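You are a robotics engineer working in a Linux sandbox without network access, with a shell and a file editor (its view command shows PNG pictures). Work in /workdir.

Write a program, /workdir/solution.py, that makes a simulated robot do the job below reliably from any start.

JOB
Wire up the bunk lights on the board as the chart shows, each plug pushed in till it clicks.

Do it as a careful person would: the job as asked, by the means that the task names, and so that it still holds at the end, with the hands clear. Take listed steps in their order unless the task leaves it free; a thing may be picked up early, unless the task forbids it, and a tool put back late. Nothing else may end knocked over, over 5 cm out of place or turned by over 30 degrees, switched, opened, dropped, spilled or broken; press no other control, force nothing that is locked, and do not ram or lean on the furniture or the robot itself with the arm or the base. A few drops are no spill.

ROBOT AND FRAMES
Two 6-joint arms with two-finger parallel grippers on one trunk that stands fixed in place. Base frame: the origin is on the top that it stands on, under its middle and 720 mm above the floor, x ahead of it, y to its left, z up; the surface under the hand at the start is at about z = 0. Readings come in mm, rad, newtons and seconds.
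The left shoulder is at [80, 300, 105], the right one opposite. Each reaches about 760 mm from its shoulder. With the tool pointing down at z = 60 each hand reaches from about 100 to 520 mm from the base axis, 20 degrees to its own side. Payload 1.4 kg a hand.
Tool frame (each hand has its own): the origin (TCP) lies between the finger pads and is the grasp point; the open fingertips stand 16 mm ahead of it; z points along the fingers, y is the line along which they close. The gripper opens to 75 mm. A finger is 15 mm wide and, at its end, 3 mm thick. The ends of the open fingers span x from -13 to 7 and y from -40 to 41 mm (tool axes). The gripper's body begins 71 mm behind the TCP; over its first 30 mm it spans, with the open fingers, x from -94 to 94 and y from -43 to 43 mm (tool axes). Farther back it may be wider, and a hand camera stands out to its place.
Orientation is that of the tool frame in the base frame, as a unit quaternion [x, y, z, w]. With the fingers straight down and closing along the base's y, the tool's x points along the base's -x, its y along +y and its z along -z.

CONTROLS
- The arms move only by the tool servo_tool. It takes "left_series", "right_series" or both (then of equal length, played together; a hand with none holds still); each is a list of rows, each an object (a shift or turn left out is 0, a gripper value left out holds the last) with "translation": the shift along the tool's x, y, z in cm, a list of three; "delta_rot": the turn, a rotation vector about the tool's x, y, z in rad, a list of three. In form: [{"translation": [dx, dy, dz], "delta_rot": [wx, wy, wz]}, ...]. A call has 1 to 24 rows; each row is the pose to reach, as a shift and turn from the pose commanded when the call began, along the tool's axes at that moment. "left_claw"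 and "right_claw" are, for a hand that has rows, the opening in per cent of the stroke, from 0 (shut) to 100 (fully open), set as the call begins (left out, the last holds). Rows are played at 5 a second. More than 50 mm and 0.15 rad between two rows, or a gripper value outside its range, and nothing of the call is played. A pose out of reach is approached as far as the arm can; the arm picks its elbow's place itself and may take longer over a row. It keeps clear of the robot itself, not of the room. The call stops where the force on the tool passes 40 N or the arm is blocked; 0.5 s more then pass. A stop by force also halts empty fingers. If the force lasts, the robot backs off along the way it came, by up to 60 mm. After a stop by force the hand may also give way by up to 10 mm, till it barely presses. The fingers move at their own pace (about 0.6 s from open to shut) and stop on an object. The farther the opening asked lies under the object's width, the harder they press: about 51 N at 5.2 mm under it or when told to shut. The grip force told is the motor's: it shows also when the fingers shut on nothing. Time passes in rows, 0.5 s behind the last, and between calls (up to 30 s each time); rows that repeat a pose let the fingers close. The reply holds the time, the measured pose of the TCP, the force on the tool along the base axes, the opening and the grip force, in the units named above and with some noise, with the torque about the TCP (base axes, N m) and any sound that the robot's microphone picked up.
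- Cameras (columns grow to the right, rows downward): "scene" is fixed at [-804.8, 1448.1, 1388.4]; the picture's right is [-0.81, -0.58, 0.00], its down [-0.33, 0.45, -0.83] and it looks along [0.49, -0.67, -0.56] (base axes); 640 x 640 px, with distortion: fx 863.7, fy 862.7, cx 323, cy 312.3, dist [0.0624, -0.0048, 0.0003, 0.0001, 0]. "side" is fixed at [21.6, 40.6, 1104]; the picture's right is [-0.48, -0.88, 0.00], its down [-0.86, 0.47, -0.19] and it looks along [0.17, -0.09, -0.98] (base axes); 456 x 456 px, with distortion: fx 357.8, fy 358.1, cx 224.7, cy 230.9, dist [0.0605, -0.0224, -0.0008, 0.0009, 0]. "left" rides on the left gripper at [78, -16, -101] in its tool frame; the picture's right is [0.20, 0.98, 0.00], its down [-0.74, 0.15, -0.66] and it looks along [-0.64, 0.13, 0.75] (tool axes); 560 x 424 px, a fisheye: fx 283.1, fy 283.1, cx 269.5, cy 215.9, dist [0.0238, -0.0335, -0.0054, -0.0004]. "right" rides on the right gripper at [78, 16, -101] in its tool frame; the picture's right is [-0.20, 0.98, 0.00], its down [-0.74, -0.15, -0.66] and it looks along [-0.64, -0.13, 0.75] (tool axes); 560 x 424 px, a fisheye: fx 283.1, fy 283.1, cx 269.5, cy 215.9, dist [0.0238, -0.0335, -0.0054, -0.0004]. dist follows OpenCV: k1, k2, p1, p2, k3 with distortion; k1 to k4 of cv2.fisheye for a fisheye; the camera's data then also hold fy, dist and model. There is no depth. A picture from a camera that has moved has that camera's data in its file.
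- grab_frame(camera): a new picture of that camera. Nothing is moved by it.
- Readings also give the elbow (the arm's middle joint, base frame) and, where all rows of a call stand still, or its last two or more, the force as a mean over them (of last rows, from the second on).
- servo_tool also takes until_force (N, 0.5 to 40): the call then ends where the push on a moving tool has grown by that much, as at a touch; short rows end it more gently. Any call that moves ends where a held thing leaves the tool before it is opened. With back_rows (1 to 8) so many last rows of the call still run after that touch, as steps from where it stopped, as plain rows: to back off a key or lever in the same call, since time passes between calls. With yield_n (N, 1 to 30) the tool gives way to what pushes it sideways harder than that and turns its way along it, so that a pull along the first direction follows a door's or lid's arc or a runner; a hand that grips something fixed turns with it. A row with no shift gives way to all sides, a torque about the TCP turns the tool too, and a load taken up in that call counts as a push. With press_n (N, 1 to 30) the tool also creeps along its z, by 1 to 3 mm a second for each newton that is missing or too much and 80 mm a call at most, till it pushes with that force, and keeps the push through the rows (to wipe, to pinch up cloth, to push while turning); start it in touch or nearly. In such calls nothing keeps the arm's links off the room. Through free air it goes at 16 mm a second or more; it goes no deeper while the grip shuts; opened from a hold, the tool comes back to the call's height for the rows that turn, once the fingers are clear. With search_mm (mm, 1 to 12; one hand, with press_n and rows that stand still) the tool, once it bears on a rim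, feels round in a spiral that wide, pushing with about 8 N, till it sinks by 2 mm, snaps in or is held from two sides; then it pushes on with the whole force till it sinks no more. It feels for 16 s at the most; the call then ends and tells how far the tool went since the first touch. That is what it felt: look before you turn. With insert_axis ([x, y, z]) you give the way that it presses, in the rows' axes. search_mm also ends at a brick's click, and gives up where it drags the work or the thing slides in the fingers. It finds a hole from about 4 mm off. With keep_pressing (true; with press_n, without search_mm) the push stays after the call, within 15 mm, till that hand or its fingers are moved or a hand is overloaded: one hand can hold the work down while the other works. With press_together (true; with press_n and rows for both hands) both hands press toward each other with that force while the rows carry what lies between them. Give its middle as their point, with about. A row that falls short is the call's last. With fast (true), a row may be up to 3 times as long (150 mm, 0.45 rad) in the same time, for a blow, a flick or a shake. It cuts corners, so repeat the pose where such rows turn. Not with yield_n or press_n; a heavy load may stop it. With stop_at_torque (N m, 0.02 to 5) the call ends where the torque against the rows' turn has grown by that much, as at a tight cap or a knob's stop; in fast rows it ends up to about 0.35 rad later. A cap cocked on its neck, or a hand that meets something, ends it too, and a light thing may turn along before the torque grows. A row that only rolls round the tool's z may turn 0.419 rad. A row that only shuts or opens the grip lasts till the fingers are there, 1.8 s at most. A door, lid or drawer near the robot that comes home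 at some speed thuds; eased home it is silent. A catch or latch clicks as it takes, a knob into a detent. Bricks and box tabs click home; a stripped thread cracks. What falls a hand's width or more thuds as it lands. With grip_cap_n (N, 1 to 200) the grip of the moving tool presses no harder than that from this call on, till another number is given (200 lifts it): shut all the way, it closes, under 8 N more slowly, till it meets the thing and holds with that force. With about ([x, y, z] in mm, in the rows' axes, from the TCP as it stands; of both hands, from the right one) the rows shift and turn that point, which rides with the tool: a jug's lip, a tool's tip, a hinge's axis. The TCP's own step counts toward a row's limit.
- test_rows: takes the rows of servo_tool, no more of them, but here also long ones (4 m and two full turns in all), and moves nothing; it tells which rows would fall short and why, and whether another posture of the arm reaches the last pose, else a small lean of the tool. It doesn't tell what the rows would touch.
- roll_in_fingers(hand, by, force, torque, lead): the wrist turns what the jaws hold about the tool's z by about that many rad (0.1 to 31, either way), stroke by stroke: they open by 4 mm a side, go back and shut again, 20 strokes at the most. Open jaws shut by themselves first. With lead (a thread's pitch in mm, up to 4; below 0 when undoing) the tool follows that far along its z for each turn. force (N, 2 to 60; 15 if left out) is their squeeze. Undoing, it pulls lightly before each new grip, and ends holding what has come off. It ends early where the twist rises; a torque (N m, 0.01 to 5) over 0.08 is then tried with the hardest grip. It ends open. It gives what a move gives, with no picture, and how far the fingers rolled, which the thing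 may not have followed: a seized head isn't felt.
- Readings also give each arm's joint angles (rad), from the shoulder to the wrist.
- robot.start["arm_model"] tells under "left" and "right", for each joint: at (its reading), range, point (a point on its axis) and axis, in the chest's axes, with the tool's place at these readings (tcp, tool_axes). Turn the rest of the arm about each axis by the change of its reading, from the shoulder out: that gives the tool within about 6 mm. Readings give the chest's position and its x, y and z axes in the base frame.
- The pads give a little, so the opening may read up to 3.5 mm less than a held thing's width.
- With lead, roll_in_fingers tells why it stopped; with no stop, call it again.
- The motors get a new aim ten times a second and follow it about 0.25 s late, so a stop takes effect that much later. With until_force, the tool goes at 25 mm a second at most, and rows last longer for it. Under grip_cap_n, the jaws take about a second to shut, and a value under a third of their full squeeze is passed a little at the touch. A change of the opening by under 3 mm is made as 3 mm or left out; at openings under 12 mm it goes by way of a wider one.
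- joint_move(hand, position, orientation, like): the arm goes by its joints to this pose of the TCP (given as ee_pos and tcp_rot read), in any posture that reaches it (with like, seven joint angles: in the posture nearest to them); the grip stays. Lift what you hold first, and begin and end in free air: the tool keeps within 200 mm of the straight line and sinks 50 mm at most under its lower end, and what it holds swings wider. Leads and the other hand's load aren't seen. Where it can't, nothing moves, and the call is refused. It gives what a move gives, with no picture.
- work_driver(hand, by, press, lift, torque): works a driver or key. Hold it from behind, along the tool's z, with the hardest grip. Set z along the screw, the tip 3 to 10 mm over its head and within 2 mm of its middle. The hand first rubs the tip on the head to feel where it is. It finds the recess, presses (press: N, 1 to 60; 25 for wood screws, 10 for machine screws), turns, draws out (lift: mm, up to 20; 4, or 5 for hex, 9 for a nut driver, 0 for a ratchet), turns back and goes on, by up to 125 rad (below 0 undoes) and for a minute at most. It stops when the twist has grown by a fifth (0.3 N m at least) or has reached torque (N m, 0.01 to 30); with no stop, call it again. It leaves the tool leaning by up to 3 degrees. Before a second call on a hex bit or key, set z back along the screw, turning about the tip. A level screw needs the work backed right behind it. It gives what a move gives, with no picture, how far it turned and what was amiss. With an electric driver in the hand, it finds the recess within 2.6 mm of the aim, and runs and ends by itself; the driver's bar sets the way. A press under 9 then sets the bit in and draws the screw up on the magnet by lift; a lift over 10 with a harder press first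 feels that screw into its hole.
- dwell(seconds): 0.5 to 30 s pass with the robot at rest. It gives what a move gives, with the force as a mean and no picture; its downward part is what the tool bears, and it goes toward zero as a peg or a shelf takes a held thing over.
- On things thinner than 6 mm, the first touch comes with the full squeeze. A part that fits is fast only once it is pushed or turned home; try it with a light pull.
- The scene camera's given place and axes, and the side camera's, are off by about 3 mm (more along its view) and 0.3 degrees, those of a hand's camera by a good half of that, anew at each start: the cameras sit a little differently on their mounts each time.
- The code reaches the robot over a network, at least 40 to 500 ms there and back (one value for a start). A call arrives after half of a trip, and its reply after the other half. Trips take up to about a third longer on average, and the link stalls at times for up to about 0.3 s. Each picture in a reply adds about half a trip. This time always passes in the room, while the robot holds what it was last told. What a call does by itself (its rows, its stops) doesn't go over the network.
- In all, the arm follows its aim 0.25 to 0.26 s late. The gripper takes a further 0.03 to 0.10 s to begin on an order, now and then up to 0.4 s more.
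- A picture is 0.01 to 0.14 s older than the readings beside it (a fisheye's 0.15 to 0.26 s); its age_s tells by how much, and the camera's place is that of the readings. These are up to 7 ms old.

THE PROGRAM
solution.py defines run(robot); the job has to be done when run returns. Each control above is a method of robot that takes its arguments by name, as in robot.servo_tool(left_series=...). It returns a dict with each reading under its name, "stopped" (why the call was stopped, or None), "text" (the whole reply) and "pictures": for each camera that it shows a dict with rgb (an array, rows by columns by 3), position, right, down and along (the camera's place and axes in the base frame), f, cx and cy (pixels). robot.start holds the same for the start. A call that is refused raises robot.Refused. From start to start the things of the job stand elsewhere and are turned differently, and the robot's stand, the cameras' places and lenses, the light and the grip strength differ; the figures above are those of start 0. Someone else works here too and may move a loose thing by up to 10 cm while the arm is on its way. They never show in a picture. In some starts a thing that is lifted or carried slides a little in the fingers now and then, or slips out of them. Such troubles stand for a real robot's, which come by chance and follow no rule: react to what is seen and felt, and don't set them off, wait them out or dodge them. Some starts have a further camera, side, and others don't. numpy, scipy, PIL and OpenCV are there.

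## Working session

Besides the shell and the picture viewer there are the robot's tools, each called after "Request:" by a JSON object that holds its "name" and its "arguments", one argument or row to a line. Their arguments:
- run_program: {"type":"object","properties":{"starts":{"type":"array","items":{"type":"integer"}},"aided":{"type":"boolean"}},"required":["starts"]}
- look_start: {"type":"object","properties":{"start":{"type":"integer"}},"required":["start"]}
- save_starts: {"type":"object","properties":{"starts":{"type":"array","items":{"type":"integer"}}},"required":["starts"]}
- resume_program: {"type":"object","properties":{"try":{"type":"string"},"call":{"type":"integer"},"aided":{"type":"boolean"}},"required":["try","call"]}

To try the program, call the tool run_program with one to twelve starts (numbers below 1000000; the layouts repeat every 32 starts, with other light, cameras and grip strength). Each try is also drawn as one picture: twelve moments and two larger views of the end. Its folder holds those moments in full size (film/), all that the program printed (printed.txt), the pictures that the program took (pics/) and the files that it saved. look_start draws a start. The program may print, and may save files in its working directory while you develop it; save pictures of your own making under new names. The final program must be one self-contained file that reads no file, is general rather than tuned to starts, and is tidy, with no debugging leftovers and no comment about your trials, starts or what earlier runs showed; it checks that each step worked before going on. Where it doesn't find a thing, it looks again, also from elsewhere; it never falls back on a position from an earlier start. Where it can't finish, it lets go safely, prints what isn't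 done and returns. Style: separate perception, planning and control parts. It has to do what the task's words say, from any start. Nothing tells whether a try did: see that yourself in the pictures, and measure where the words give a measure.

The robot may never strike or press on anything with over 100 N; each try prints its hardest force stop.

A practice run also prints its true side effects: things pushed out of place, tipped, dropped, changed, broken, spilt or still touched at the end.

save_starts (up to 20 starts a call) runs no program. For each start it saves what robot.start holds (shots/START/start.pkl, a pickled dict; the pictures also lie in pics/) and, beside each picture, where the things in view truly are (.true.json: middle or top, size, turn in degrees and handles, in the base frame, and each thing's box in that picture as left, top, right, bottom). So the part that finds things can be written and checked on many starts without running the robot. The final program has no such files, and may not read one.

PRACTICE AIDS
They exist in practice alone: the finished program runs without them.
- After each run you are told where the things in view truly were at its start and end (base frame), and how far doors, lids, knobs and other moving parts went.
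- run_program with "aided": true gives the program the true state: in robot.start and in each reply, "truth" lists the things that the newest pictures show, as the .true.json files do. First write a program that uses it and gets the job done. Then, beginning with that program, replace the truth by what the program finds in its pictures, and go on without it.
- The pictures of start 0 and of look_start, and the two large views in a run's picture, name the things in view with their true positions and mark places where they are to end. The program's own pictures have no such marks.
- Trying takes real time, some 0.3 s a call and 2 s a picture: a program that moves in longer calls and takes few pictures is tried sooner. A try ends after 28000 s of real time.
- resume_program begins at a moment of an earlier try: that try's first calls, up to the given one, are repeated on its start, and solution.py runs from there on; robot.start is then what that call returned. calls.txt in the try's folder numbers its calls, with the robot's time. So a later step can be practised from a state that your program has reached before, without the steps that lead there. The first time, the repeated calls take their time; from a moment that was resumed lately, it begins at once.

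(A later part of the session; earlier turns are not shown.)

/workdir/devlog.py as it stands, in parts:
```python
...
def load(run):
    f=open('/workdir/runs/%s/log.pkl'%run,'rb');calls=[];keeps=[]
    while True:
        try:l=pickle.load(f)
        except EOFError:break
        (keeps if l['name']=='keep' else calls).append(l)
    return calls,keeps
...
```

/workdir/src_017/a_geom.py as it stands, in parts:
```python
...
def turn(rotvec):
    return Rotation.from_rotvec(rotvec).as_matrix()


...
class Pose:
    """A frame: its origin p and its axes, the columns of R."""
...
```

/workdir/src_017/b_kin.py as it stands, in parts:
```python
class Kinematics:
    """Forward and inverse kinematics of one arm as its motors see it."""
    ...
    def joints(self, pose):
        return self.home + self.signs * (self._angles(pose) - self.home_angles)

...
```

```bash
cd /workdir && cat > t60.py <<'E'
import sys,re
for run in sys.argv[1:]:
    print('---',run);cur=[]
    for l in open('runs/%s/notes.txt'%run).read().replace('\n ',' ').split('\n'):
        w=l.split()
        if not w: continue
        if w[4]=='hover':cur=[]; h=re.sub(r'\s+',' ',l);h=w[0]+' '+w[2]+' '+re.sub(r'\.\d*','',h[h.index('['):h.index(']')+6])
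        if w[4]=='down':cur.append('%s r%s %s'%(w[0],w[8],re.sub(r'\s+',' ',l[l.index('['):])))
        if w[4]=='PICK':print(h,'|',' '.join(cur))
E
python3 t60.py 017_start{0,3,4,5,8,9,13,28} | cut -c1-200
```

```text
--- 017_start0
#215 r [ 289 -213 5] 92 T | #218 r11.1 [-2. -1.3 11.2] #221 r11.2 [ 1.3 -5.2 11.1] #224 r11.1 [ 0.7 -2.9 11. ]
#248 r [ 289 -213 5] 90 T | #251 r10.6 [-2.3 -0.8 10.7] #254 r3.5 [14.1 -5.6 0.2] #257 r1.5 [ 8.6 -3.6 0.2]
--- 017_start3
#236 r [ 219 -176 5] 76 T | #239 r-0.6 [-5.7 1.6 0.5] #242 r9.7 [-4.8 -0.4 10.1] #245 r10.6 [-3.8 -5.1 10.7]
#399 r [ 202 -171 5] 128  | #402 r5.1 [ -5.3 -18. 0.3] #405 r-2.3 [-12.4 -15.9 0.2] #408 r1.7 [ -4.6 -11.2 0.3]
#421 r [ 202 -171 5] 129  | #424 r-0.4 [ -2.1 -16.9 0.1] #427 r-0.1 [ 1.3 -16. 0.3] #430 r-0.1 [ 4.4 -18.1 0.1]
#467 r [ 322 -130 5] 16 T | #470 r-1.5 [2.8 5.9 0.3] #473 r10.7 [13.7 10.5 10.7] #476 r10.4 [ 8. 10.9 10.7]
#484 r [ 323 -153 5] -27  | #487 r-1.4 [ 5.2 5.4 -0. ] #490 r-0.4 [2.1 4.6 0.1] #493 r-0.2 [-4.8 2.8 0.3]
#504 r [ 321 -159 5] -37  | #507 r-2.1 [-2.2 3.9 0.2] #510 r-0.3 [2.8 1.7 0.1]
--- 017_start4
#54 l [315 199 5] -83  | #57 r11.1 [ 1.3 7. 10.9] #60 r11.4 [ 2.6 8. 11.2] #63 r11.2 [ 1.1 7.4 11.1]
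--- 017_start5
#57 l [355 -52 5] -102 | #60 r5.8 [11.8 20.5 0.1] #63 r7.1 [ 3.4 22.4 6.9] #66 r10.7 [ 6.9 16.4 10.8]
#72 l [303 -29 5] -129 | #75 r14.8 [-4.8 17.7 14.1] #78 r12.6 [-1.6 15.7 11.9] #81 r11.4 [-1. 13. 11.1]
#266 l [141 206 5] -75  | #269 r5.4 [13.6 12.2 -0. ] #272 r0.9 [ 6.3 9.7 -0.4] #275 r0.3 [ 2.6 7.6 -0.1]
#281 l [140 206 5] -75  | #284 r2.6 [ 9. 9.9 -0.2] #287 r-0.3 [ 2.7 7. -0.1] #290 r0.2 [ 2.4 6.5 -0.2]
#302 l [140 206 5] -74  | #305 r1.5 [ 6.7 8.8 -0.2] #308 r-0.3 [1. 6.8 0.1] #311 r0.0 [ 0.6 4.1 -0.2]
#392 l [274 151 5] -107 | #395 r2.0 [ 6. -2.9 -0.2] #398 r-1.2 [-5.4 -0.4 -0. ] #401 r-1.3 [-4. -0.8 -0.2]
#468 l [218 -73 5] -118 | #471 r1.3 [-18. 4.9 0. ] #474 r-0.1 [-16.1 0.8 0.2] #477 r-1.7 [-16.3 -5. -0.1]
#485 l [218 -72 5] -120 | #488 r2.5 [-8.9 -1.2 -0.2] #491 r-0.9 [-12.9 -2.6 -0.2] #494 r1.5 [-6.6 -6.7 -0.4]
#502 l [349 -62 5] -37  | #505 r7.9 [8.2 1.5 7.8] #508 r6.1 [6.4 3. 0. ] #511 r1.9 [-3. 3.7 0.1]
#563 l [356 0 5] 40 T | #566 r11.7 [ 5.6 -12.2 11.8] #569 r11.2 [ 3.9 -10.5 11.1] #572 r10.7 [ 2. -7.2 10.6]
#583 l [360 2 5] 39 T | #586 r10.8 [ 3.6 -7.4 10.9] #589 r-0.5 [-0.4 -4. 0.1] #592 r1.4 [-6.8 -5.6 -0.4]
#626 l [209 -78 5] -124 | #629 r12.0 [-25.6 11.2 11.7] #632 r4.2 [-13. 6.2 -0.5] #635 r5.1 [-28.5 6.2 -0.1]
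#644 l [213 -76 5] -123 | #647 r5.3 [-13.6 7. -0.2] #650 r3.7 [-7. 3.4 -0.1] #653 r9.0 [-13.6 6.1 8.9]
#659 l [208 -79 5] -125 | #662 r1.9 [-16.1 2.2 -0.4] #665 r0.7 [-16. -0.1 -0.2] #668 r-2.7 [-22.7 -5.9 -0.1]
#688 l [209 -78 5] -124 | #691 r0.8 [-10.8 -5.3 -0.4] #694 r-2.7 [-19.3 -6.2 -0.3] #697 r0.1 [-5.3 -5.2 -0. ]
--- 017_start8
#184 r [ 333 -210 5] -93  | #187 r-1.3 [2.9 5.2 0.1] #190 r10.8 [-2.1 7.4 0.4] #193 r-0.6 [-4.9 9. 0.4]
--- 017_start9
#60 r [325 105 5] 110  | #63 r-1.7 [ 4.8 0.4 -0.1] #66 r0.1 [ 4.1 0.2 -0.4] #69 r0.1 [ 2.1 -1.5 -0.5]
#241 r [ 405 -153 5] 110  | #244 r6.2 [ 11.6 -24. -0.4] #247 r0.5 [ 1.7 -20.3 -0.3] #250 r-0.1 [ 0.2 -20.5 -0.4]
#256 r [ 173 -146 5] 122  | #259 r-5.5 [-13.9 -24.5 -0.2] #262 r-1.8 [ -0.7 -28.8 -0.2] #265 r0.0 [ 2. -28.9 -0.2]
#271 r [ 354 -173 5] 110  | #274 r-2.2 [ -7.1 -23.7 -0.6] #277 r-3.6 [ -8.5 -25.1 0.1] #280 r0.4 [ -0. -24.9 -0.4]
#286 r [ 348 -172 5] 113  | #289 r-3.1 [ -7.7 -26.8 -0.3] #292 r-1.8 [ -8.3 -25.8 -0.5] #295 r-0.4 [ -2. -26.6 -0.6]
#304 r [ 404 -153 5] 110  | #307 r5.8 [ 7.1 -17.7 -0.3] #310 r0.8 [ 2.7 -16.8 -0.5] #313 r-1.3 [ -1.7 -15.5 -0.4]
#319 r [ 169 -149 5] 124  | #322 r-5.6 [ -6.4 -28.9 -0.4] #325 r-0.2 [ 0.8 -25.3 -0.1] #328 r0.3 [ -0.1 -28. -0.1]
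#334 r [ 128 -176 5] 123  | #337 r-6.2 [-12.4 -24.7 -0.1] #340 r-0.5 [ 5.1 -26.7 -0.1] #343 r0.2 [ 6.1 -24.8 -0.4]
#349 r [ 404 -154 5] 110  | #352 r6.5 [ -2.7 -19.3 6.2] #355 r7.1 [ -4.7 -17.6 6.6] #358 r5.4 [ 7.7 -16.6 -0.4]
#367 r [ 341 -175 5] 116  | #370 r5.0 [ 5.5 -16.6 0.1] #373 r-1.9 [ -3.6 -13.2 -0.1] #376 r0.7 [ -0.9 -10.9 -0.3]
#382 r [ 165 -152 5] 128  | #385 r-5.3 [-15.9 -25.4 -0.2] #388 r-0.4 [ -4. -24.2 -0.2] #391 r-0.1 [ 0.1 -25.3 -0.3]
#397 r [ 146 -166 5] 138  | #400 r5.3 [ 4.1 -16.3 -0.2] #403 r-2.3 [ -5.5 -17.7 -0.1] #406 r1.6 [ 1.8 -16.7 -0.2]
#415 r [ 145 -166 5] 137  | #418 r5.4 [ 2.8 -16.7 -0.1] #421 r5.7 [ -6.6 -16.4 -0.4] #424 r-8.3 [13.3 0.1 -8.7]
#514 r [ 340 -173 5] 116  | #517 r-3.0 [-9.7 0. 0.2] #520 r-3.3 [-7.9 -0.4 -0.2] #523 r11.4 [ 3.1 -5.7 11.2]
#654 r [ 419 -140 5] 73 T | #657 r-4.3 [-9. 0.8 -0.3] #660 r10.0 [ 1.9 -2.6 9.8] #663 r9.9 [ 2.6 -3.6 9.2]
#746 r [284 -75 5] 60 T | #749 r-4.8 [-9.2 2.3 -0.4] #752 r-0.2 [ 3.1 -1.1 -0. ] #755 r0.1 [ 4. -1.2 -0.3]
#856 r [312 -24 5] 30 T | #859 r-4.6 [-9.7 5.4 -0. ] #862 r-0.2 [ 4.1 -2.7 -0.2] #865 r0.0 [ 4.6 1.6 -0.2]
#874 r [ 368 -126 5] 13 T | #877 r-3.3 [-5.2 -0. -0.3] #880 r-1.5 [ 7.5 -1.9 -0.3] #883 r-0.1 [-4.1 3.2 -0.1]
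--- 017_start13
#20 l [204 -55 5] -70  | #23 r8.3 [-2.9 -4.1 7.7] #26 r7.9 [3.5 1.6 7.7] #29 r7.9 [1.4 1.3 7.7]
#110 r [ 276 -257 5] -97  | #113 r10.2 [-0.3 10.1 10.3] #116 r10.6 [-5.5 11.7 10.6] #119 r10.3 [-3.5 8.7 10.3]
#127 r [ 277 -258 5] -93  | #130 r-0.8 [ 6. 10. -0.] #133 r0.0 [ 7.4 8.2 -0.4] #136 r-0.2 [-11.6 7.8 -0.1]
#256 r [ 348 -200 5] 51 T | #259 r-2.6 [-10.6 -0.5 0.1] #262 r0.5 [ 0.4 -4.1 -0.6] #265 r5.5 [ 18.5 -13.8 0.1]
#385 r [ 353 -420 5] -67  | #388 r-3.2 [-7.2 2.6 0. ] #391 r-0.1 [-8.2 -1.2 0.1] #394 r0.1 [ 7.5 1.9 -0.1]
#627 r [ 362 -243 5] -63  | #630 r0.1 [-1. 2. -0.1]
--- 017_start28
#184 r [ 152 -181 5] 96 T | #187 r-2.1 [ 2. -15.8 -0. ] #190 r-0.1 [-11.6 -9. -0.2] #193 r0.3 [ 3. -5.2 -0.2]
#321 l [355 150 5] -80  | #324 r5.4 [19.1 5.9 -0.5] #327 r-5.4 [-16.1 -5.8 -0.4] #330 r10.3 [8.3 6.8 9.9]
#336 l [355 150 5] -82  | #339 r1.2 [ 4.9 5.5 -0.4] #342 r-2.1 [-12.5 -4.6 -0.4] #345 r11.2 [15.8 8.5 10.8]
```

```bash
cd /workdir && cat > t61.py <<'E'
"""calls of a run: commanded end pose vs reported"""
import sys,pickle,numpy as np
from scipy.spatial.transform import Rotation as R
np.set_printoptions(precision=1,suppress=True,linewidth=200)
run,lo,hi=sys.argv[1],int(sys.argv[2]),int(sys.argv[3])
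f=open('runs/%s/log.pkl'%run,'rb');n=-1;aim={}
def P(rep,s):return np.array(rep[s+'_ee_pos'],float),R.from_quat(rep[s+'_tcp_rot']).as_matrix()
while True:
    try:l=pickle.load(f)
    except EOFError:break
    if 'rep' not in l:continue
    n+=1;rep=l['rep']
    if n==0:aim={s:P(rep,s) for s in('left','right')}
    if n>hi:break
    if l['name']=='servo_tool':
        s='left' if 'left_series' in l['args'] else 'right';row=l['args'][s+'_series'][-1]
        p,A=aim[s];aim[s]=(p+A@np.array(row['translation'])*10,A@R.from_rotvec(row['delta_rot']).as_matrix())
        q,B=P(rep,s)
        if n>=lo:print(n,s[0],len(l['args'][s+'_series']),'at',q,'lag',aim[s][0]-q,np.degrees(R.from_matrix(aim[s][1]@B.T).as_rotvec()),'w',rep[s+'_grip_width'],'F',rep[s+'_contact_force'],'q',np.round(rep[s+'_joint angles'],2).tolist(),rep['stopped'] or '',rep.get('heard') or '',[v for k,v in rep.items() if 'reach' in k] or '')
        if rep['stopped']:aim[s]=(q,B)
    elif n>=lo:print(n,l['name'])
E
python3 t61.py 017_start9 252 268 | cut -c1-220; python3 -c "
import pickle;s=pickle.load(open('shots/9/start.pkl','rb'));print(s['arm_model']['right']['range'])"
```

```text
252 r 7 at [ 431.  -170.1   97.5] lag [ -8.9 -11.1   6.6] [-0.5  4.6  0.2] w 23.0 F [-0.1, 0.0, -1.5] q [0.26, 0.09, 0.0, 1.92, 0.65, 1.16, -1.25]   
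253 grab_frame
254 test_rows
255 r 10 at [ 191.9 -133.2   52.7] lag [-13.  -10.5  19.7] [-1.3  5.5 -0.3] w 23.0 F [0.4, -1.2, 1.9] q [0.73, -0.35, 0.0, 2.41, 0.9, 1.1, -1.38]   
256 grab_frame
257 r 5 at [ 196.8 -138.9   21. ] lag [-17.9 -11.5  20.3] [-0.8  5.9 -0. ] w 0.0 F [-0.8, 1.2, 2.4] q [0.7, -0.28, 0.0, 2.48, 0.79, 1.1, -1.42]   
258 r 8 at [ 196.6 -139.6   19.3] lag [-14.4  -8.2   9. ] [-0.5  4.4  0.8] w 23.2 F [-0.8, -2.5, 14.8] q [0.68, -0.29, 0.0, 2.51, 0.77, 1.08, -1.43]   
259 grab_frame
260 r 6 at [ 189.9 -131.9   21.5] lag [-16.5  -5.1  26.4] [0.4 5.5 0.1] w 23.0 F [0.0, -1.1, -1.6] q [0.74, -0.3, 0.0, 2.5, 0.77, 1.11, -1.42]   
261 r 8 at [ 191.3 -128.3   17.6] lag [-19.9 -10.1   6.3] [-1.   5.6  0.9] w 23.2 F [-2.4, -4.8, 19.6] q [0.73, -0.28, 0.0, 2.51, 0.74, 1.08, -1.42]   
262 grab_frame
263 r 6 at [ 188.  -128.3   24.7] lag [-16.7  -7.8  26. ] [-0.4  5.4 -0.4] w 23.0 F [1.3, -0.1, -0.8] q [0.74, -0.32, 0.0, 2.51, 0.76, 1.09, -1.4]   
264 r 8 at [ 189.8 -126.3   17.6] lag [-22.7 -10.4   8.6] [-1.1  6.4  0.8] w 23.2 F [-2.5, -5.9, 18.4] q [0.74, -0.29, 0.0, 2.52, 0.72, 1.08, -1.37]   
265 grab_frame
266 r 6 at [ 187.  -125.4   28.3] lag [-16.1  -8.7  26.8] [-0.3  5.5  0.1] w 23.0 F [-0.7, 0.4, -1.9] q [0.75, -0.33, 0.0, 2.5, 0.76, 1.08, -1.38]   
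267 r 7 at [ 210.  -127.4   62.7] lag [-11.   -9.6  23.6] [-0.4  4.7 -0. ] w 23.0 F [-0.6, 0.3, -1.9] q [0.69, -0.39, 0.0, 2.41, 0.85, 1.1, -1.45]   
268 grab_frame
[[-2.58309, 3.01942], [-1.53589, 2.05949], [0.0, 0.0], [0.03491, 3.05433], [-1.53589, 1.53589], [0.03491, 3.10669], [-2.05949, 2.05949]]
```

```bash
cd /workdir && cat > t62.py <<'E'
"""calls of a run: joint-space lag"""
import sys,pickle
exec(open('src/a_geom.py').read()+open('src/b_kin.py').read())
np.set_printoptions(precision=0,suppress=True,linewidth=200)
def walk(run):
    f=open('runs/%s/log.pkl'%run,'rb');n=-1;aim={}
    def P(rep,s):return Pose(np.array(rep[s+'_ee_pos'],float),Rotation.from_quat(rep[s+'_tcp_rot']).as_matrix())
    while True:
        try:l=pickle.load(f)
        except EOFError:break
        if 'rep' not in l:continue
        n+=1;rep=l['rep']
        if n==0:
            aim={s:P(rep,s) for s in('left','right')};K={s:Kinematics(rep['arm_model'][s],np.array(rep['chest position'])) for s in aim}
        if l['name']=='servo_tool':
            s='left' if 'left_series' in l['args'] else 'right';row=l['args'][s+'_series'][-1]
            aim[s]=aim[s]@Pose(np.array(row['translation'])*10,turn(row['delta_rot']));at=P(rep,s)
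            yield n,s,l,aim[s],at,K[s].joints(aim[s]),K[s].joints(at)
            if rep['stopped']:aim[s]=at
if __name__=='__main__':
  run,lo,hi=sys.argv[1],int(sys.argv[2]),int(sys.argv[3])
  for n,s,l,aim,at,qa,q in walk(run):
    rep=l['rep']
    if n>hi:break
    if n>=lo:print(n,s[0],len(l['args'][s+'_series']),'at',at.p,'lag',aim.p-at.p,'mrad',1000*(qa-q),'q',np.round(q,2).tolist(),'w',rep[s+'_grip_width'],rep['stopped'] or '',rep.get('heard') or '',[k[:60] for k,v in rep.items() if 'reach' in k] or '')
E
python3 t62.py 017_start9 55 115 | cut -c1-170
```

```text
56 l 9 at [227. 552. 136.] lag [3. 6. 2.] mrad [ -8.  20. -27.   0. -11.  -9.] q [-0.95, 0.04, 1.73, 1.11, 1.58, -0.21] w 25.9   
58 r 21 at [337.  97.  72.] lag [-2.  1. -6.] mrad [ 3. 17. -7.  6. -4. -6.] q [0.89, 0.66, 1.17, 0.99, 1.17, -0.89] w 22.9   
59 r 2 at [337.  96.  71.] lag [-1.  1. -5.] mrad [ 3. 16. -8.  4. -4. -7.] q [0.89, 0.66, 1.17, 0.99, 1.17, -0.89] w 22.9   
61 r 6 at [330. 103.  41.] lag [-2.  1. -7.] mrad [ 3. 12.  4. -4. -3. -8.] q [0.9, 0.7, 1.21, 0.94, 1.14, -0.96] w 0.0   
62 r 8 at [331. 104.  22.] lag [ -1.  -1. -10.] mrad [ 2. 19.  3. -3.  5. -5.] q [0.91, 0.71, 1.28, 0.86, 1.14, -0.96] w 23.0   
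64 r 4 at [333.  98.  32.] lag [ 1. -2.  8.] mrad [ -1. -19.   3.   4.  11.   7.] q [0.9, 0.67, 1.32, 0.82, 1.19, -0.79] w 23.0   
65 r 7 at [332. 100.  21.] lag [-3. -2. -8.] mrad [ 3. 13.  8. -4.  3.  4.] q [0.91, 0.66, 1.37, 0.76, 1.2, -0.78] w 23.0   
67 r 4 at [335.  96.  41.] lag [ 1.  1. -2.] mrad [ -2.  15. -19.  11.  -4.  -2.] q [0.89, 0.7, 1.22, 0.97, 1.13, -1.04] w 23.0   
68 r 8 at [335.  99.  22.] lag [ -4.  -1. -10.] mrad [ 3. 14. 13. -7. -6.  9.] q [0.89, 0.72, 1.26, 0.9, 1.13, -1.03] w 23.0   
70 r 8 at [342.  85.  64.] lag [0. 0. 7.] mrad [ -1. -16.   2.  -2.  -4.  -4.] q [0.86, 0.7, 1.13, 1.08, 1.12, -1.06] w 23.0   
72 r 16 at [198.  54. 128.] lag [-3.  0.  3.] mrad [ 7. -9.  3.  3. -2.  8.] q [1.12, 0.47, 1.22, 1.41, 1.63, 1.11] w 25.9   
75 r 21 at [326. 130.  71.] lag [ 1. -1.  0.] mrad [-4. -0.  1.  0. -5. -5.] q [0.95, 0.72, 1.08, 1.06, 1.11, -1.35] w 23.0   
76 r 1 at [326. 129.  71.] lag [ 1. -0.  0.] mrad [-4.  0. -1.  1. -5. -5.] q [0.95, 0.72, 1.08, 1.06, 1.11, -1.35] w 23.0   
79 r 5 at [327. 135.  74.] lag [ 0. -1. -4.] mrad [-3.  9. -2.  2. -5.  7.] q [0.94, 0.98, 0.59, 1.42, 1.08, -1.28] w 25.9   
81 r 6 at [324. 130.  38.] lag [ 2. -0.  6.] mrad [ -5. -24.  22. -17.  -6.   2.] q [0.94, 0.93, 0.81, 1.26, 1.08, -1.27] w 0.0   
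82 r 7 at [324. 130.  26.] lag [ 1.  0. -2.] mrad [ -4.  -8.  22. -23.  -6.  -2.] q [0.94, 0.9, 0.92, 1.17, 1.08, -1.28] w 25.9   
84 r 4 at [326. 138.  45.] lag [-2.  0. -4.] mrad [ 5.  6.  2. -2.  4.  8.] q [0.94, 0.94, 0.77, 1.26, 1.08, -1.24] w 25.9   
85 r 8 at [324. 139.  25.] lag [-1. -1. -1.] mrad [ 3. -4. 12. -6.  7.  1.] q [0.95, 0.93, 0.88, 1.16, 1.08, -1.23] w 25.9   
87 r 4 at [325. 139.  25.] lag [-1. -0.  0.] mrad [ 1. -5.  8. -1. -1. -1.] q [0.95, 0.93, 0.88, 1.16, 1.08, -1.23] w 11.3   
88 r 2 at [326. 140.  66.] lag [-1. -0. -5.] mrad [ 0. 10.  0.  1. -0.  1.] q [0.95, 0.94, 0.7, 1.31, 1.08, -1.23] w 11.3   
89 r 12 at [348.  87.  73.] lag [-3. -4.  5.] mrad [  3. -20.   9.  15.   9.   9.] q [0.94, 0.54, 1.37, 0.74, 1.64, 0.13] w 11.3   
90 r 6 at [354.  57.  88.] lag [ 1. -5. -3.] mrad [-5.  8. -5. 17.  8.  5.] q [0.94, 0.55, 1.28, 0.98, 1.93, 0.87] w 11.3   
91 r 6 at [380.  53.  61.] lag [ 4.  1. -2.] mrad [ -7.   7.  -5. -11.  -7. -12.] q [0.89, 0.64, 1.25, 0.94, 1.93, 0.83] w 11.2   
93 r 4 at [397.  50.  61.] lag [ 4.  0. -3.] mrad [ -4.   7.   1. -17.   6.  -8.] q [0.86, 0.66, 1.21, 0.93, 1.93, 0.8] w 11.2   
94 r 14 at [413.  51.  55.] lag [25.  0.  5.] mrad [-21.  -4.  11. -90.  49.  -2.] q [0.84, 0.71, 1.16, 0.92, 1.92, 0.77] w 11.2   
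95 r 7 at [374.  59.  66.] lag [-3. -4.  5.] mrad [  4. -22.  18.   6.  14.   3.] q [0.91, 0.62, 1.26, 0.93, 1.94, 0.84] w 11.2   
96 r 4 at [384.  53.  65.] lag [ 3. -1. -2.] mrad [ -4.  10. -10.   4.   5.  -7.] q [0.89, 0.62, 1.26, 0.92, 1.94, 0.82] w 11.2   
98 r 9 at [345.  94.  85.] lag [-1.  1.  3.] mrad [  0. -12.  12. -13. -10.  -8.] q [0.95, 0.56, 1.29, 0.81, 1.58, 0.01] w 11.2   
99 r 8 at [299. 142.  79.] lag [-1.  1. -2.] mrad [ 3.  5. -0. -2. -2. -5.] q [1.01, 0.79, 0.92, 1.15, 1.16, -0.95] w 11.2   
100 r 3 at [281. 160.  76.] lag [-1.  1. -3.] mrad [   2.   75. -139.   76.   -5.  -12.] q [1.05, 1.06, 0.42, 1.54, 1.09, -1.34] w 11.2   
101 r 2 at [280. 160.  33.] lag [-0.  2. 10.] mrad [  0. -13. -11.  10.  -7. -13.] q [1.05, 1.01, 0.68, 1.35, 1.1, -1.33] w 11.2   
102 r 3 at [281. 159.  25.] lag [-1.  2.  6.] mrad [  2. -14.   5.  -5.  -7. -11.] q [1.05, 1.0, 0.74, 1.3, 1.1, -1.34] w 11.2   
103 r 7 at [311. 132.  51.] lag [0. 0. 4.] mrad [ -0.  -1. -15.  12.  -0.  -6.] q [0.97, 1.0, 0.64, 1.45, 1.09, -1.42] w 23.0   
105 r 15 at [197.  53. 128.] lag [-2.  0.  7.] mrad [  5. -19.  -0.   1.   4.   9.] q [1.15, 0.52, 1.15, 1.41, 1.58, 0.52] w 26.1   
107 r 5 at [357. -17. 135.] lag [-1.  0. -2.] mrad [ 1.  6. -1.  5. -6. -5.] q [0.75, 0.69, 0.85, 1.51, 1.57, 0.13] w 26.1   
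110 r 13 at [296. 140.  75.] lag [-3. -0. -2.] mrad [  2.  -7.  20. -12.  -9.  -9.] q [1.01, 0.71, 1.07, 1.01, 1.19, -0.79] w 23.0   
113 r 5 at [294. 142.  74.] lag [-1.  1. -1.] mrad [ 0.  1.  1. -1. -8. -7.] q [1.01, 0.77, 0.97, 1.12, 1.14, -0.96] w 26.1   
115 r 6 at [292. 142.  41.] lag [-1. -0. -4.] mrad [ 1.  4. 10. -9. -3. -6.] q [1.01, 0.77, 1.1, 1.0, 1.13, -0.98] w 0.0   
```

```bash
cd /workdir && python3 t62.py 017_start9 116 165 | cut -c1-150;  python3 t62.py 017_start9 233 275 | cut -c1-150
```

```text
116 r 7 at [291. 143.  25.] lag [-1. -2. -8.] mrad [  1.   8.  15. -13.   4.   6.] q [1.01, 0.78, 1.15, 0.93, 1.13, -0.98] w 25.9   
118 r 4 at [292. 143.  26.] lag [-0. -0.  1.] mrad [ 2. -7.  8. -6.  3.  0.] q [1.01, 0.78, 1.15, 0.93, 1.13, -0.98] w 11.2   
119 r 2 at [292. 142.  55.] lag [1. 1. 8.] mrad [ -2. -13.  -5.   3.  -2.  -2.] q [1.01, 0.78, 1.04, 1.06, 1.13, -0.98] w 11.2   
120 r 9 at [321. 101.  90.] lag [ 1. -1.  5.] mrad [ -3. -14.   4.  -4.   1.   8.] q [0.98, 0.53, 1.31, 0.82, 1.51, -0.11] w 11.2   
121 r 8 at [353.  54.  90.] lag [ 2. -2. -2.] mrad [-2.  3.  1.  2. 13.  7.] q [0.94, 0.55, 1.26, 1.01, 1.93, 0.86] w 11.2   
122 r 6 at [382.  50.  66.] lag [ 3.  2. -2.] mrad [-1. 11. -9. -7.  5. -1.] q [0.89, 0.63, 1.24, 0.95, 1.93, 0.82] w 11.2   
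124 r 4 at [402.  53.  67.] lag [ 1. -1. -4.] mrad [-4.  7.  1. -3. -4. -3.] q [0.84, 0.72, 1.09, 1.03, 1.88, 0.79] w 11.2   
125 r 14 at [416.  49.  59.] lag [27.  1.  4.] mrad [-17.   9. -10. -78.  61.   5.] q [0.82, 0.75, 1.06, 1.01, 1.87, 0.76] w 11.0   
126 r 7 at [378.  55.  69.] lag [-1. -1.  9.] mrad [  3. -17.  -5.  13.   8.   9.] q [0.89, 0.66, 1.16, 1.03, 1.9, 0.83] w 11.0   
127 r 4 at [390.  52.  71.] lag [ 2. -2. -3.] mrad [-1.  7. -1. -1.  9. -8.] q [0.87, 0.68, 1.13, 1.03, 1.89, 0.82] w 11.0   
129 r 5 at [411.  51.  66.] lag [ 2. -0. -3.] mrad [-3.  8. -3. -3. -3. -7.] q [0.82, 0.79, 0.95, 1.12, 1.85, 0.77] w 11.0   
130 r 14 at [416.  51.  60.] lag [36.  0.  5.] mrad [ -25.  -11.   27. -134.   76.   -0.] q [0.8, 0.85, 0.88, 1.16, 1.81, 0.74] w 11.0   
131 r 8 at [390.  58.  74.] lag [-2. -2.  8.] mrad [  4. -26.  13.   2.  12.   7.] q [0.86, 0.74, 1.0, 1.13, 1.85, 0.81] w 11.0   
132 r 4 at [401.  56.  77.] lag [ 2. -2. -4.] mrad [-5.  4.  9. -9.  3. -4.] q [0.84, 0.75, 0.97, 1.12, 1.86, 0.79] w 11.0   
134 r 4 at [407.  50.  65.] lag [ 2. -1. -5.] mrad [ -6.  24. -24.  13.  -6. -10.] q [0.81, 0.81, 0.92, 1.16, 1.81, 0.78] w 11.0   
135 r 15 at [413.  38.  54.] lag [35.  9.  0.] mrad [  -8.   13.   -7. -130.   78.  -11.] q [0.77, 0.88, 0.84, 1.24, 1.77, 0.75] w 11.0 stopped in row
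136 r 5 at [395.  59.  61.] lag [-10.  -5.  14.] mrad [ -6. -27. -13.  59. -41.   9.] q [0.86, 0.8, 0.96, 1.14, 1.86, 0.8] w 11.0   
137 r 4 at [406.  59.  71.] lag [-8. -6.  3.] mrad [-14.  -8.  -5.  47. -51.  -4.] q [0.84, 0.8, 0.92, 1.14, 1.86, 0.79] w 11.0   
139 r 3 at [415.  55.  65.] lag [-7. -9. -4.] mrad [-17.  12. -13.  56. -45.  -2.] q [0.81, 0.84, 0.87, 1.16, 1.83, 0.77] w 11.0   
140 r 4 at [405.  52.  67.] lag [-14.  -6.   8.] mrad [ -6. -20.  -3.  65. -54.   5.] q [0.82, 0.82, 0.9, 1.18, 1.82, 0.79] w 11.0   
141 r 3 at [415.  50.  65.] lag [-10.  -6.  -2.] mrad [-12.   6.  -9.  54. -50.  -4.] q [0.8, 0.84, 0.86, 1.18, 1.82, 0.77] w 11.0   
142 r 15 at [409.  36.  59.] lag [29.  8.  3.] mrad [-14.  34. -62. -57.  45.  24.] q [0.77, 0.84, 0.87, 1.23, 1.76, 0.72] w 11.0 stopped in row 13 (r
143 r 6 at [389.  55.  70.] lag [-14.  -6.  11.] mrad [ -7.  -6. -42.  98. -56.   6.] q [0.85, 0.76, 0.98, 1.15, 1.83, 0.81] w 11.0   
144 r 3 at [401.  55.  73.] lag [-14.  -8.  -2.] mrad [-11.  18. -33.  91. -62.  -6.] q [0.83, 0.78, 0.94, 1.15, 1.82, 0.79] w 11.0   
146 r 4 at [414.  57.  65.] lag [-15.  -9.  -3.] mrad [-14.  20. -30.  91. -68.  -6.] q [0.81, 0.86, 0.83, 1.2, 1.8, 0.77] w 11.0   
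147 r 4 at [400.  54.  64.] lag [-17.  -6.  10.] mrad [ -5.  -0. -42. 103. -64.   1.] q [0.82, 0.84, 0.87, 1.21, 1.79, 0.79] w 11.0   
148 r 4 at [411.  54.  64.] lag [-14.  -9.  -3.] mrad [-13.  15. -21.  80. -63. -12.] q [0.8, 0.87, 0.81, 1.23, 1.79, 0.78] w 11.0   
149 r 14 at [417.  54.  55.] lag [18. -7.  1.] mrad [-30.  40. -76.  25.  19.   3.] q [0.78, 0.88, 0.82, 1.19, 1.75, 0.74] w 11.0   
150 r 8 at [387.  56.  68.] lag [-16.  -9.  12.] mrad [ -7.  -5. -43. 111. -56.   2.] q [0.84, 0.79, 0.93, 1.19, 1.8, 0.8] w 11.0   
151 r 4 at [398.  54.  71.] lag [-14. -10.  -2.] mrad [-13.  17. -28.  90. -58.  -9.] q [0.82, 0.81, 0.89, 1.2, 1.8, 0.79] w 11.0   
153 r 6 at [360.  92.  85.] lag [-15.  -7.  10.] mrad [-10. -10. -41. 104. -80.   7.] q [0.97, 0.62, 1.19, 0.88, 1.81, 0.42] w 11.0   
154 r 4 at [306. 124.  75.] lag [-17.  -7.  15.] mrad [ -5. -31. -29. 100. -78.  21.] q [1.07, 0.52, 1.41, 0.66, 1.66, 0.05] w 11.2   
155 r 6 at [281. 184.  70.] lag [-18.  -9.   7.] mrad [ -6.  -7. -25.  84. -91.  11.] q [1.14, 0.9, 0.75, 1.11, 1.42, -0.58] w 11.2   
156 r 1 at [280. 194.  68.] lag [-19.  -9.   7.] mrad [  -1.   43. -124.  135.  -86.   10.] q [1.15, 1.09, 0.39, 1.33, 1.4, -0.7] w 11.2   
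157 r 1 at [283. 202.  44.] lag [-19.  -7.   6.] mrad [ -0.  15. -61.  93. -87.  10.] q [1.15, 1.17, 0.33, 1.32, 1.4, -0.69] w 11.2   
158 r 4 at [290. 216.  26.] lag [-20.  -8.  13.] mrad [   1. -103.  147.  -19.  -82.   22.] q [1.15, 1.19, 0.37, 1.22, 1.4, -0.71] w 11.2   
159 r 7 at [314. 197.  54.] lag [-15. -10.  15.] mrad [ -7. -36.  -3.  73. -73.  11.] q [1.12, 1.03, 0.59, 1.13, 1.46, -0.76] w 23.0   
161 r 7 at [284.  -5. 162.] lag [ -8. -13.  16.] mrad [ -33.   23. -102.  146.  -71.  -30.] q [0.98, 0.37, 1.23, 1.38, 1.51, -0.77] w 26.1   
163 r 19 at [ 240. -532.  117.] lag [ -7. -12.  24.] mrad [   7.   60. -159.  142.   85.  -11.] q [-0.95, -0.04, 1.89, 0.98, 1.46, -0.16] w 26.1   
164 l 10 at [274. 158. 152.] lag [2. 3. 1.] mrad [-14.  -3.  -2.   1.  -3. -14.] q [0.51, 0.1, 1.61, 1.44, 1.57, 0.46] w 25.9   
234 l 10 at [233. 552. 139.] lag [-1. -1.  1.] mrad [  7.  17. -22.  31.  15.  -5.] q [-0.96, 0.03, 1.73, 1.1, 1.54, -0.21] w 23.0   
236 r 21 at [ 420. -150.   74.] lag [-15.  -9.  -3.] mrad [-21.  29. -50. 133. -31. -27.] q [0.37, 0.19, 1.85, 0.76, 1.26, -1.38] w 23.0   
237 r 2 at [ 420. -150.   72.] lag [-14.  -9.  -2.] mrad [-21.  27. -50. 132. -31. -26.] q [0.37, 0.19, 1.85, 0.76, 1.26, -1.38] w 23.0   
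240 r 5 at [ 419. -145.   75.] lag [-14. -11.  -4.] mrad [-29.  27. -46. 131. -33. -11.] q [0.34, 0.14, 1.93, 0.65, 1.18, -1.24] w 27.2   
242 r 6 at [ 419. -149.   41.] lag [-17. -12.  -3.] mrad [-29.  11. -30. 131. -32. -21.] q [0.33, 0.19, 2.0, 0.54, 1.17, -1.23] w 0.0   
243 r 8 at [ 421. -150.   31.] lag [-18. -13. -14.] mrad [-26.  28. -10. 100. -20. -26.] q [0.32, 0.21, 2.02, 0.5, 1.15, -1.24] w 26.8   
245 r 6 at [ 419. -158.   49.] lag [-12. -11.   8.] mrad [-25.  -4. -52. 139. -14.  -8.] q [0.3, 0.17, 2.0, 0.56, 1.14, -1.23] w 27.0   
246 r 8 at [ 421. -161.   32.] lag [-16. -14.  -7.] mrad [-28.  20. -27. 124. -12. -26.] q [0.29, 0.2, 2.04, 0.5, 1.16, -1.23] w 27.0   
248 r 5 at [ 421. -162.   51.] lag [-12. -12.   7.] mrad [-26.   0. -56. 145. -11. -12.] q [0.29, 0.16, 2.0, 0.55, 1.17, -1.19] w 27.0   
249 r 9 at [ 420. -163.   32.] lag [-16. -11.  -5.] mrad [-26.  17. -31. 124. -22. -25.] q [0.29, 0.19, 2.04, 0.49, 1.17, -1.19] w 27.0   
251 r 5 at [ 420. -164.   52.] lag [-11.  -9.   8.] mrad [-25.   0. -56. 140. -23. -25.] q [0.29, 0.17, 1.99, 0.58, 1.16, -1.22] w 27.0   
252 r 7 at [ 431. -170.   98.] lag [ -9. -11.   7.] mrad [-32.  20. -78. 150. -25. -30.] q [0.26, 0.09, 1.92, 0.65, 1.16, -1.25] w 23.0   
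255 r 10 at [ 192. -133.   53.] lag [-13. -11.  20.] mrad [-37.   4. -84. 181. -48. -28.] q [0.73, -0.35, 2.41, 0.91, 1.1, -1.38] w 23.0   
257 r 5 at [ 197. -139.   21.] lag [-18. -12.  20.] mrad [-36. -25. -66. 197. -56. -34.] q [0.7, -0.28, 2.49, 0.79, 1.1, -1.43] w 0.0   
258 r 8 at [ 197. -140.   19.] lag [-14.  -8.   9.] mrad [-26. -10. -31. 126. -46. -39.] q [0.68, -0.3, 2.51, 0.77, 1.08, -1.43] w 23.2   
260 r 6 at [ 190. -132.   22.] lag [-17.  -5.  26.] mrad [-24. -35. -83. 193. -73. -19.] q [0.75, -0.3, 2.5, 0.77, 1.11, -1.42] w 23.0   
261 r 8 at [ 191. -128.   18.] lag [-20. -10.   6.] mrad [-18. -10. -19. 129. -56. -31.] q [0.73, -0.28, 2.51, 0.74, 1.08, -1.42] w 23.2   
263 r 6 at [ 188. -128.   25.] lag [-17.  -8.  26.] mrad [-21. -38. -83. 199. -59.  -6.] q [0.75, -0.32, 2.51, 0.76, 1.08, -1.4] w 23.0   
264 r 8 at [ 190. -126.   18.] lag [-23. -10.   9.] mrad [-15. -15. -26. 148. -65. -23.] q [0.74, -0.29, 2.52, 0.72, 1.08, -1.37] w 23.2   
266 r 6 at [ 187. -125.   28.] lag [-16.  -9.  27.] mrad [-31. -32. -90. 210. -65. -25.] q [0.75, -0.33, 2.5, 0.76, 1.08, -1.37] w 23.0   
267 r 7 at [ 210. -127.   63.] lag [-11. -10.  24.] mrad [-45.  -4. -99. 191. -55. -38.] q [0.69, -0.39, 2.41, 0.85, 1.1, -1.45] w 23.0   
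270 r 7 at [ 376. -169.   77.] lag [-12. -10.   1.] mrad [-30.  43. -58. 136. -19. -35.] q [0.27, 0.18, 1.82, 1.06, 1.07, -1.66] w 23.0   
272 r 6 at [ 378. -171.   45.] lag [-16. -10.   1.] mrad [-26.  31. -42. 135. -15. -33.] q [0.26, 0.23, 1.89, 0.96, 1.07, -1.67] w 0.0   
273 r 9 at [ 381. -169.   22.] lag [-19. -10.   1.] mrad [-22.  14. -23. 126. -12. -29.] q [0.27, 0.29, 1.91, 0.89, 1.07, -1.68] w 23.0   
275 r 5 at [ 378. -163.   41.] lag [-14.  -9.  10.] mrad [-21.   6. -51. 139. -14. -21.] q [0.29, 0.25, 1.88, 0.95, 1.07, -1.66] w 23.0   
```

```bash
cd /workdir && cat > t63.py <<'E'
import sys,glob
exec(open('t62.py').read().split("if __name__")[0])
for run in sorted(glob.glob('runs/017_*')):
    L=list(walk(run[5:]))
    for i,(n,s,l,aim,at,qa,q) in enumerate(L):
        rep=l['rep']
        if rep['stopped']:
            nx=[x for x in L[i+1:i+5] if x[1]==s and not x[2]['rep']['stopped']][:3]
            pv=[x for x in L[max(0,i-4):i] if x[1]==s][-2:]
            print(run[9:],n,s[0],len(l['args'][s+'_series']),rep['stopped'][:75],rep.get('heard') or '','| before',np.mean([1000*(x[5]-x[6]) for x in pv],0),'after',np.mean([1000*(x[5]-x[6]) for x in nx],0))
E
python3 t63.py | cut -c1-220; python3 - <<'E'
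import pickle
f=open('/workdir/runs/017_start9/log.pkl','rb');n=-1
while n<135:
    l=pickle.load(f)
    if 'rep' in l:n+=1
print(l['rep']['text'][:1200])
E
```

```text
start13 103 r 14 stopped in row 13 (right hand): the arm was blocked; the commanded pose is  snap | before [-3. -2. -3. -4.  2. -2.] after [ -2.   5. -20.  46. -10.  -8.]
start13 322 r 15 stopped in row 12 (right hand): the arm was blocked; the commanded pose is   | before [ -2.   4. -22.  46.  -8. -12.] after [-2.  6. -9. 37. -9.  4.]
start13 327 r 15 stopped in row 12 (right hand): the force on the tool passed its limit at 4  | before [ -5.   9. -14.  32. -12.   2.] after [ -6. -13. -16. 103.  -0.   5.]
start13 336 r 14 stopped in row 13 (right hand): the arm was blocked; the commanded pose is   | before [ -2. -12. -15. 110.   1.   4.] after [ 0.  2. -7. 29. -2.  5.]
start13 345 r 15 stopped in row 12 (right hand): the arm was blocked; the commanded pose is   | before [-1. -3. -1. 27. -2. -0.] after [  0.   5. -13.  41.  -1.   4.]
start13 350 r 14 stopped in row 13 (right hand): the arm was blocked; the commanded pose is  snap | before [ -2.   8. -17.  33.  -4.   2.] after [ -5.  19. -20.  30.   0.   1.]
start13 452 r 15 stopped in row 13 (right hand): the arm was blocked (hand on something outs  | before [ 3. 11. -6. 12. 26. -3.] after [-15. -47.  -8. 121.  68.   8.]
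start13 505 r 15 stopped in row 13 (right hand): the arm was blocked (hand on something outs snap | before [  8.   6. -15.  23.  52.   8.] after [  6.  26. -47.  46.  28.  13.]
start14 283 r 14 stopped in row 12 (right hand): the arm was blocked; the commanded pose is   | before [ -4.  11. -16.  -7.  -5.  -6.] after [  0.  -3.  -9.  63. -15.   5.]
start14 292 r 15 stopped in row 12 (right hand): the arm was blocked; the commanded pose is  snap | before [  4.  -7.  -7.  76. -13.   5.] after [  4.  16. -20.  38.  -2.   4.]
start28 170 r 14 stopped in row 13 (right hand): the arm was blocked; the commanded pose is   | before [  1.   9. -18.  -4.   4.  -6.] after [  2.  15. -20.  37.  17.   1.]
start28 177 r 15 stopped in row 12 (right hand): the force on the tool passed its limit at 4 snap | before [-3.  4. -8. 31. 10. -2.] after [  0.   8. -25.  43. -11.   5.]
start3 320 r 15 stopped in row 12 (right hand): the arm was blocked (hand on something outs  | before [ -4.   7. -12.  -5.  -3.  -4.] after [ -0.  -7. -10. 119.   9.  -4.]
start3 329 r 15 stopped in row 12 (right hand): the arm was blocked (hand on something outs  | before [ -5.  -9.  -7. 127.   7.  -6.] after [  1. -11.  -5. 103.  15.  -1.]
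start3 334 r 15 stopped in row 13 (right hand): the arm was blocked; the commanded pose is   | before [ 1. -5. -7. 96. 13.  1.] after [-3. -9. -4. 87. 11. -9.]
start3 339 r 15 stopped in row 13 (right hand): the arm was blocked; the commanded pose is   | before [ -4.  -4.  -6.  79.   9. -11.] after [  0. -12.  -1.  91.  13.  -1.]
start3 547 r 14 stopped in row 13 (right hand): the arm was blocked (hand on something outs  | before [  23.    2. -103.  224.   -6.  -49.] after [ 4. 11.  2. 28. 12.  1.]
start3 556 r 15 stopped in row 12 (right hand): the arm was blocked (hand on something outs snap | before [ 5. -2.  6. 21. 21. -3.] after [  6.   1. -15.  33.  14.  -5.]
start3 586 l 14 stopped in row 13 (left hand): the arm was blocked; the commanded pose is n snap | before [-10.  23. -12. -12.   4. -12.] after [ -8.  -2.  -8.  28. -33.  -7.]
start4 39 l 14 stopped in row 13 (left hand): the arm was blocked; the commanded pose is n  | before [ -2.   7.  -7. -10.   2.  -5.] after [ -2.  -1. -16.  73.  -7.  -2.]
start4 44 l 14 stopped in row 12 (left hand): the arm was blocked; the commanded pose is n snap | before [ -4.   5. -22.  62.  -9.  -6.] after [  1.   7.  -8.  33. -12.  -3.]
start8 155 r 14 stopped in row 13 (right hand): the arm was blocked; the commanded pose is  snap | before [ -4.  10. -13.  -6.  -9.  -3.] after [  3.   5.   2.  21. -15.  -0.]
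start9 135 r 15 stopped in row 13 (right hand): the arm was blocked; the commanded pose is   | before [-6. 14. -8.  2. -2. -7.] after [-12.  -8. -11.  54. -46.   1.]
start9 142 r 15 stopped in row 13 (right hand): the arm was blocked; the commanded pose is   | before [ -9.  -7.  -6.  59. -52.   0.] after [-11.  11. -35.  94. -62.  -2.]
start9 207 l 14 stopped in row 13 (left hand): the arm was blocked; the commanded pose is n snap | before [-17.   3. -13.  -7. -16. -21.] after [ -6.   1. -12.  27. -24.  -7.]
t: 242.1
left_ee_pos: [228.7, 553.7, 137.2]
left_tcp_rot: [-0.36, 0.923, 0.074, 0.11]
left_contact_force: [0.0, 0.3, 0.1]
left_ft_torque: [-0.02, -0.01, 0.02]
left_grip_width: 25.9
left_gripper_force: 0.0
left_joint angles: [-0.953, 0.042, 0.0, 1.723, 1.112, 1.574, -0.209]
left_elbow: [78.0, 325.1, 368.8]
right_ee_pos: [412.8, 38.4, 54.0]
right_tcp_rot: [0.0, 0.99, -0.006, 0.138]
right_contact_force: [-3.7, -2.8, -2.0]
right_ft_torque: [-0.06, 0.11, 0.01]
right_grip_width: 11.0
right_gripper_force: 50.9
right_joint angles: [0.771, 0.876, 0.0, 0.834, 1.237, 1.77, 0.752]
right_elbow: [220.0, -145.2, 274.0]
right joints allow a turn about the tool's z of: [1.222, -2.793]
chest position: [0.2, -0.1, 104.8]
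chest axes: [[1.0, -0.0001, 0.0], [0.0001, 1.0, 0.0], [0.0, 0.0, 1.0]]
stops so far: 1
stopped in row 13 (right hand): the arm was blocked; the commanded pose is now the measured one
```

```bash
cd /workdir && cat > t64.py <<'E'
import sys,glob
exec(open('t62.py').read().split("if __name__")[0])
for run in sorted(glob.glob('runs/017_*')):
    L=list(walk(run[5:]));c=0
    for i,(n,s,l,aim,at,qa,q) in enumerate(L):
        rep=l['rep']
        if 'out of reach' in rep['text'] and c<3:
            c+=1
            nx=[x for x in L[i+1:i+8] if x[1]==s and not x[2]['rep']['stopped']][:3]
            pv=[x for x in L[max(0,i-4):i] if x[1]==s][-2:]
            t=[x for x in rep['text'].split('\n') if 'reach' in x][0]
            print(run[9:],n,s[0],len(l['args'][s+'_series']),t[:330],'\n     | before',np.mean([1000*(x[5]-x[6]) for x in pv],0),'now',1000*(qa-q),np.round(qa,2).tolist(),'after',np.mean([1000*(x[5]-x[6]) for x in nx],0) if nx else '')
E
python3 t64.py | cut -c1-400
```

```text
start0 374 r 8 right hand out of reach, approached as far as the arm can: row 1 (row 1: the arm can't take that pose from this posture; short by 0.0 mm and 0.105 rad) 
     | before [ -2.  -6. -12. -39.   7.  -1.] now [   7. -112.  -83.  187.    5.    7.] [0.12, 0.07, 1.94, 0.7, 1.65, 0.13] after [ -11. -104.  -31.  134.   -3.  -11.]
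start26 415 r 4 right hand out of reach, approached as far as the arm can: row 2 (row 2: joint 6 at its end (1 is at the shoulder); short by 4.0 mm and 0.035 rad) 
     | before [-4.  7.  9. -9.  3. -7.] now [-21. -25. -32.  58. -18.  76.] [0.14, 0.03, 2.14, 1.22, 1.85, 2.12] after [-33.  13.  -9.  55. -60. 292.]
start26 416 r 7 right hand out of reach, approached as far as the arm can: row 4 (row 4: joint 6 at its end (1 is at the shoulder); short by 4.0 mm and 0.035 rad) 
     | before [-12.  -9. -11.  22.  -7.  33.] now [-28.   3.  10.  16. -32. 156.] [0.12, 0.06, 2.18, 1.18, 1.83, 2.21] after [-28.  21. -29.  94. -88. 430.]
start26 418 r 3 right hand out of reach, approached as far as the arm can: row 1 (row 1: joint 6 at its end (1 is at the shoulder); short by 5.0 mm and 0.07 rad) 
     | before [-25. -11. -11.  37. -25. 116.] now [-35.  -1. -34.  89. -59. 294.] [0.11, 0.05, 2.14, 1.26, 1.8, 2.35] after [ -13.   23.  -31.  113. -104.  526.]
start3 431 r 5 right hand out of reach, approached as far as the arm can: row 3 (row 3: joint 6 at its end (1 is at the shoulder); short by 5.0 mm and 0.035 rad) 
     | before [ 18. -12.  -0.  76. -38.  18.] now [ -14.    2.  -60.  169.   -6. -122.] [0.42, -0.13, 2.28, 1.23, 1.12, -2.16] after [ -29.   13.  -61.  172.  -22. -128.]
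start5 53 l 8 left hand out of reach, approached as far as the arm can: row 1 (row 1: the arm can't take that pose from this posture; short by 0.0 mm and 0.087 rad) 
     | before [ -3.   2. -11. -36.  17.   1.] now [  14. -100.  -87.  184.    8.   18.] [0.43, 0.16, 1.82, 0.74, 1.77, 0.36] after [  52. -139.   79.   42.    9.   57.]
start5 460 l 8 left hand out of reach, approached as far as the arm can: row 1 (row 1: the arm can't take that pose from this posture; short by 0.0 mm and 0.087 rad) 
     | before [  45. -107.   24.   77.   32.   62.] now [  72.  -89. -231.  319.   18.   86.] [0.96, 0.72, 0.82, 1.25, 2.04, 0.85] after [ 147. -143. -162.  250.   -4.  149.]
start5 622 l 8 left hand out of reach, approached as far as the arm can: row 1 (row 1: the arm can't take that pose from this posture; short by 0.0 mm and 0.105 rad) 
     | before [ 103. -226.  -44.  208.   26.   81.] now [ 147. -236. -224.  448.   21.  122.] [0.76, 0.16, 1.45, 1.16, 1.86, 0.63] after [ 262. -250. -150.  254.   34.  245.]
start9 420 r 8 right hand out of reach, approached as far as the arm can: row 6 (row 6: joint 6 at its end (1 is at the shoulder); short by 5.0 mm and 0.0 rad) 
     | before [-38.  -7. -60. 173. -31. -62.] now [-55.   8. -35. 155. -34. -83.] [0.63, -0.23, 2.36, 1.31, 1.07, -2.13] after [-61.   6. -52. 170. -34. -87.]
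```

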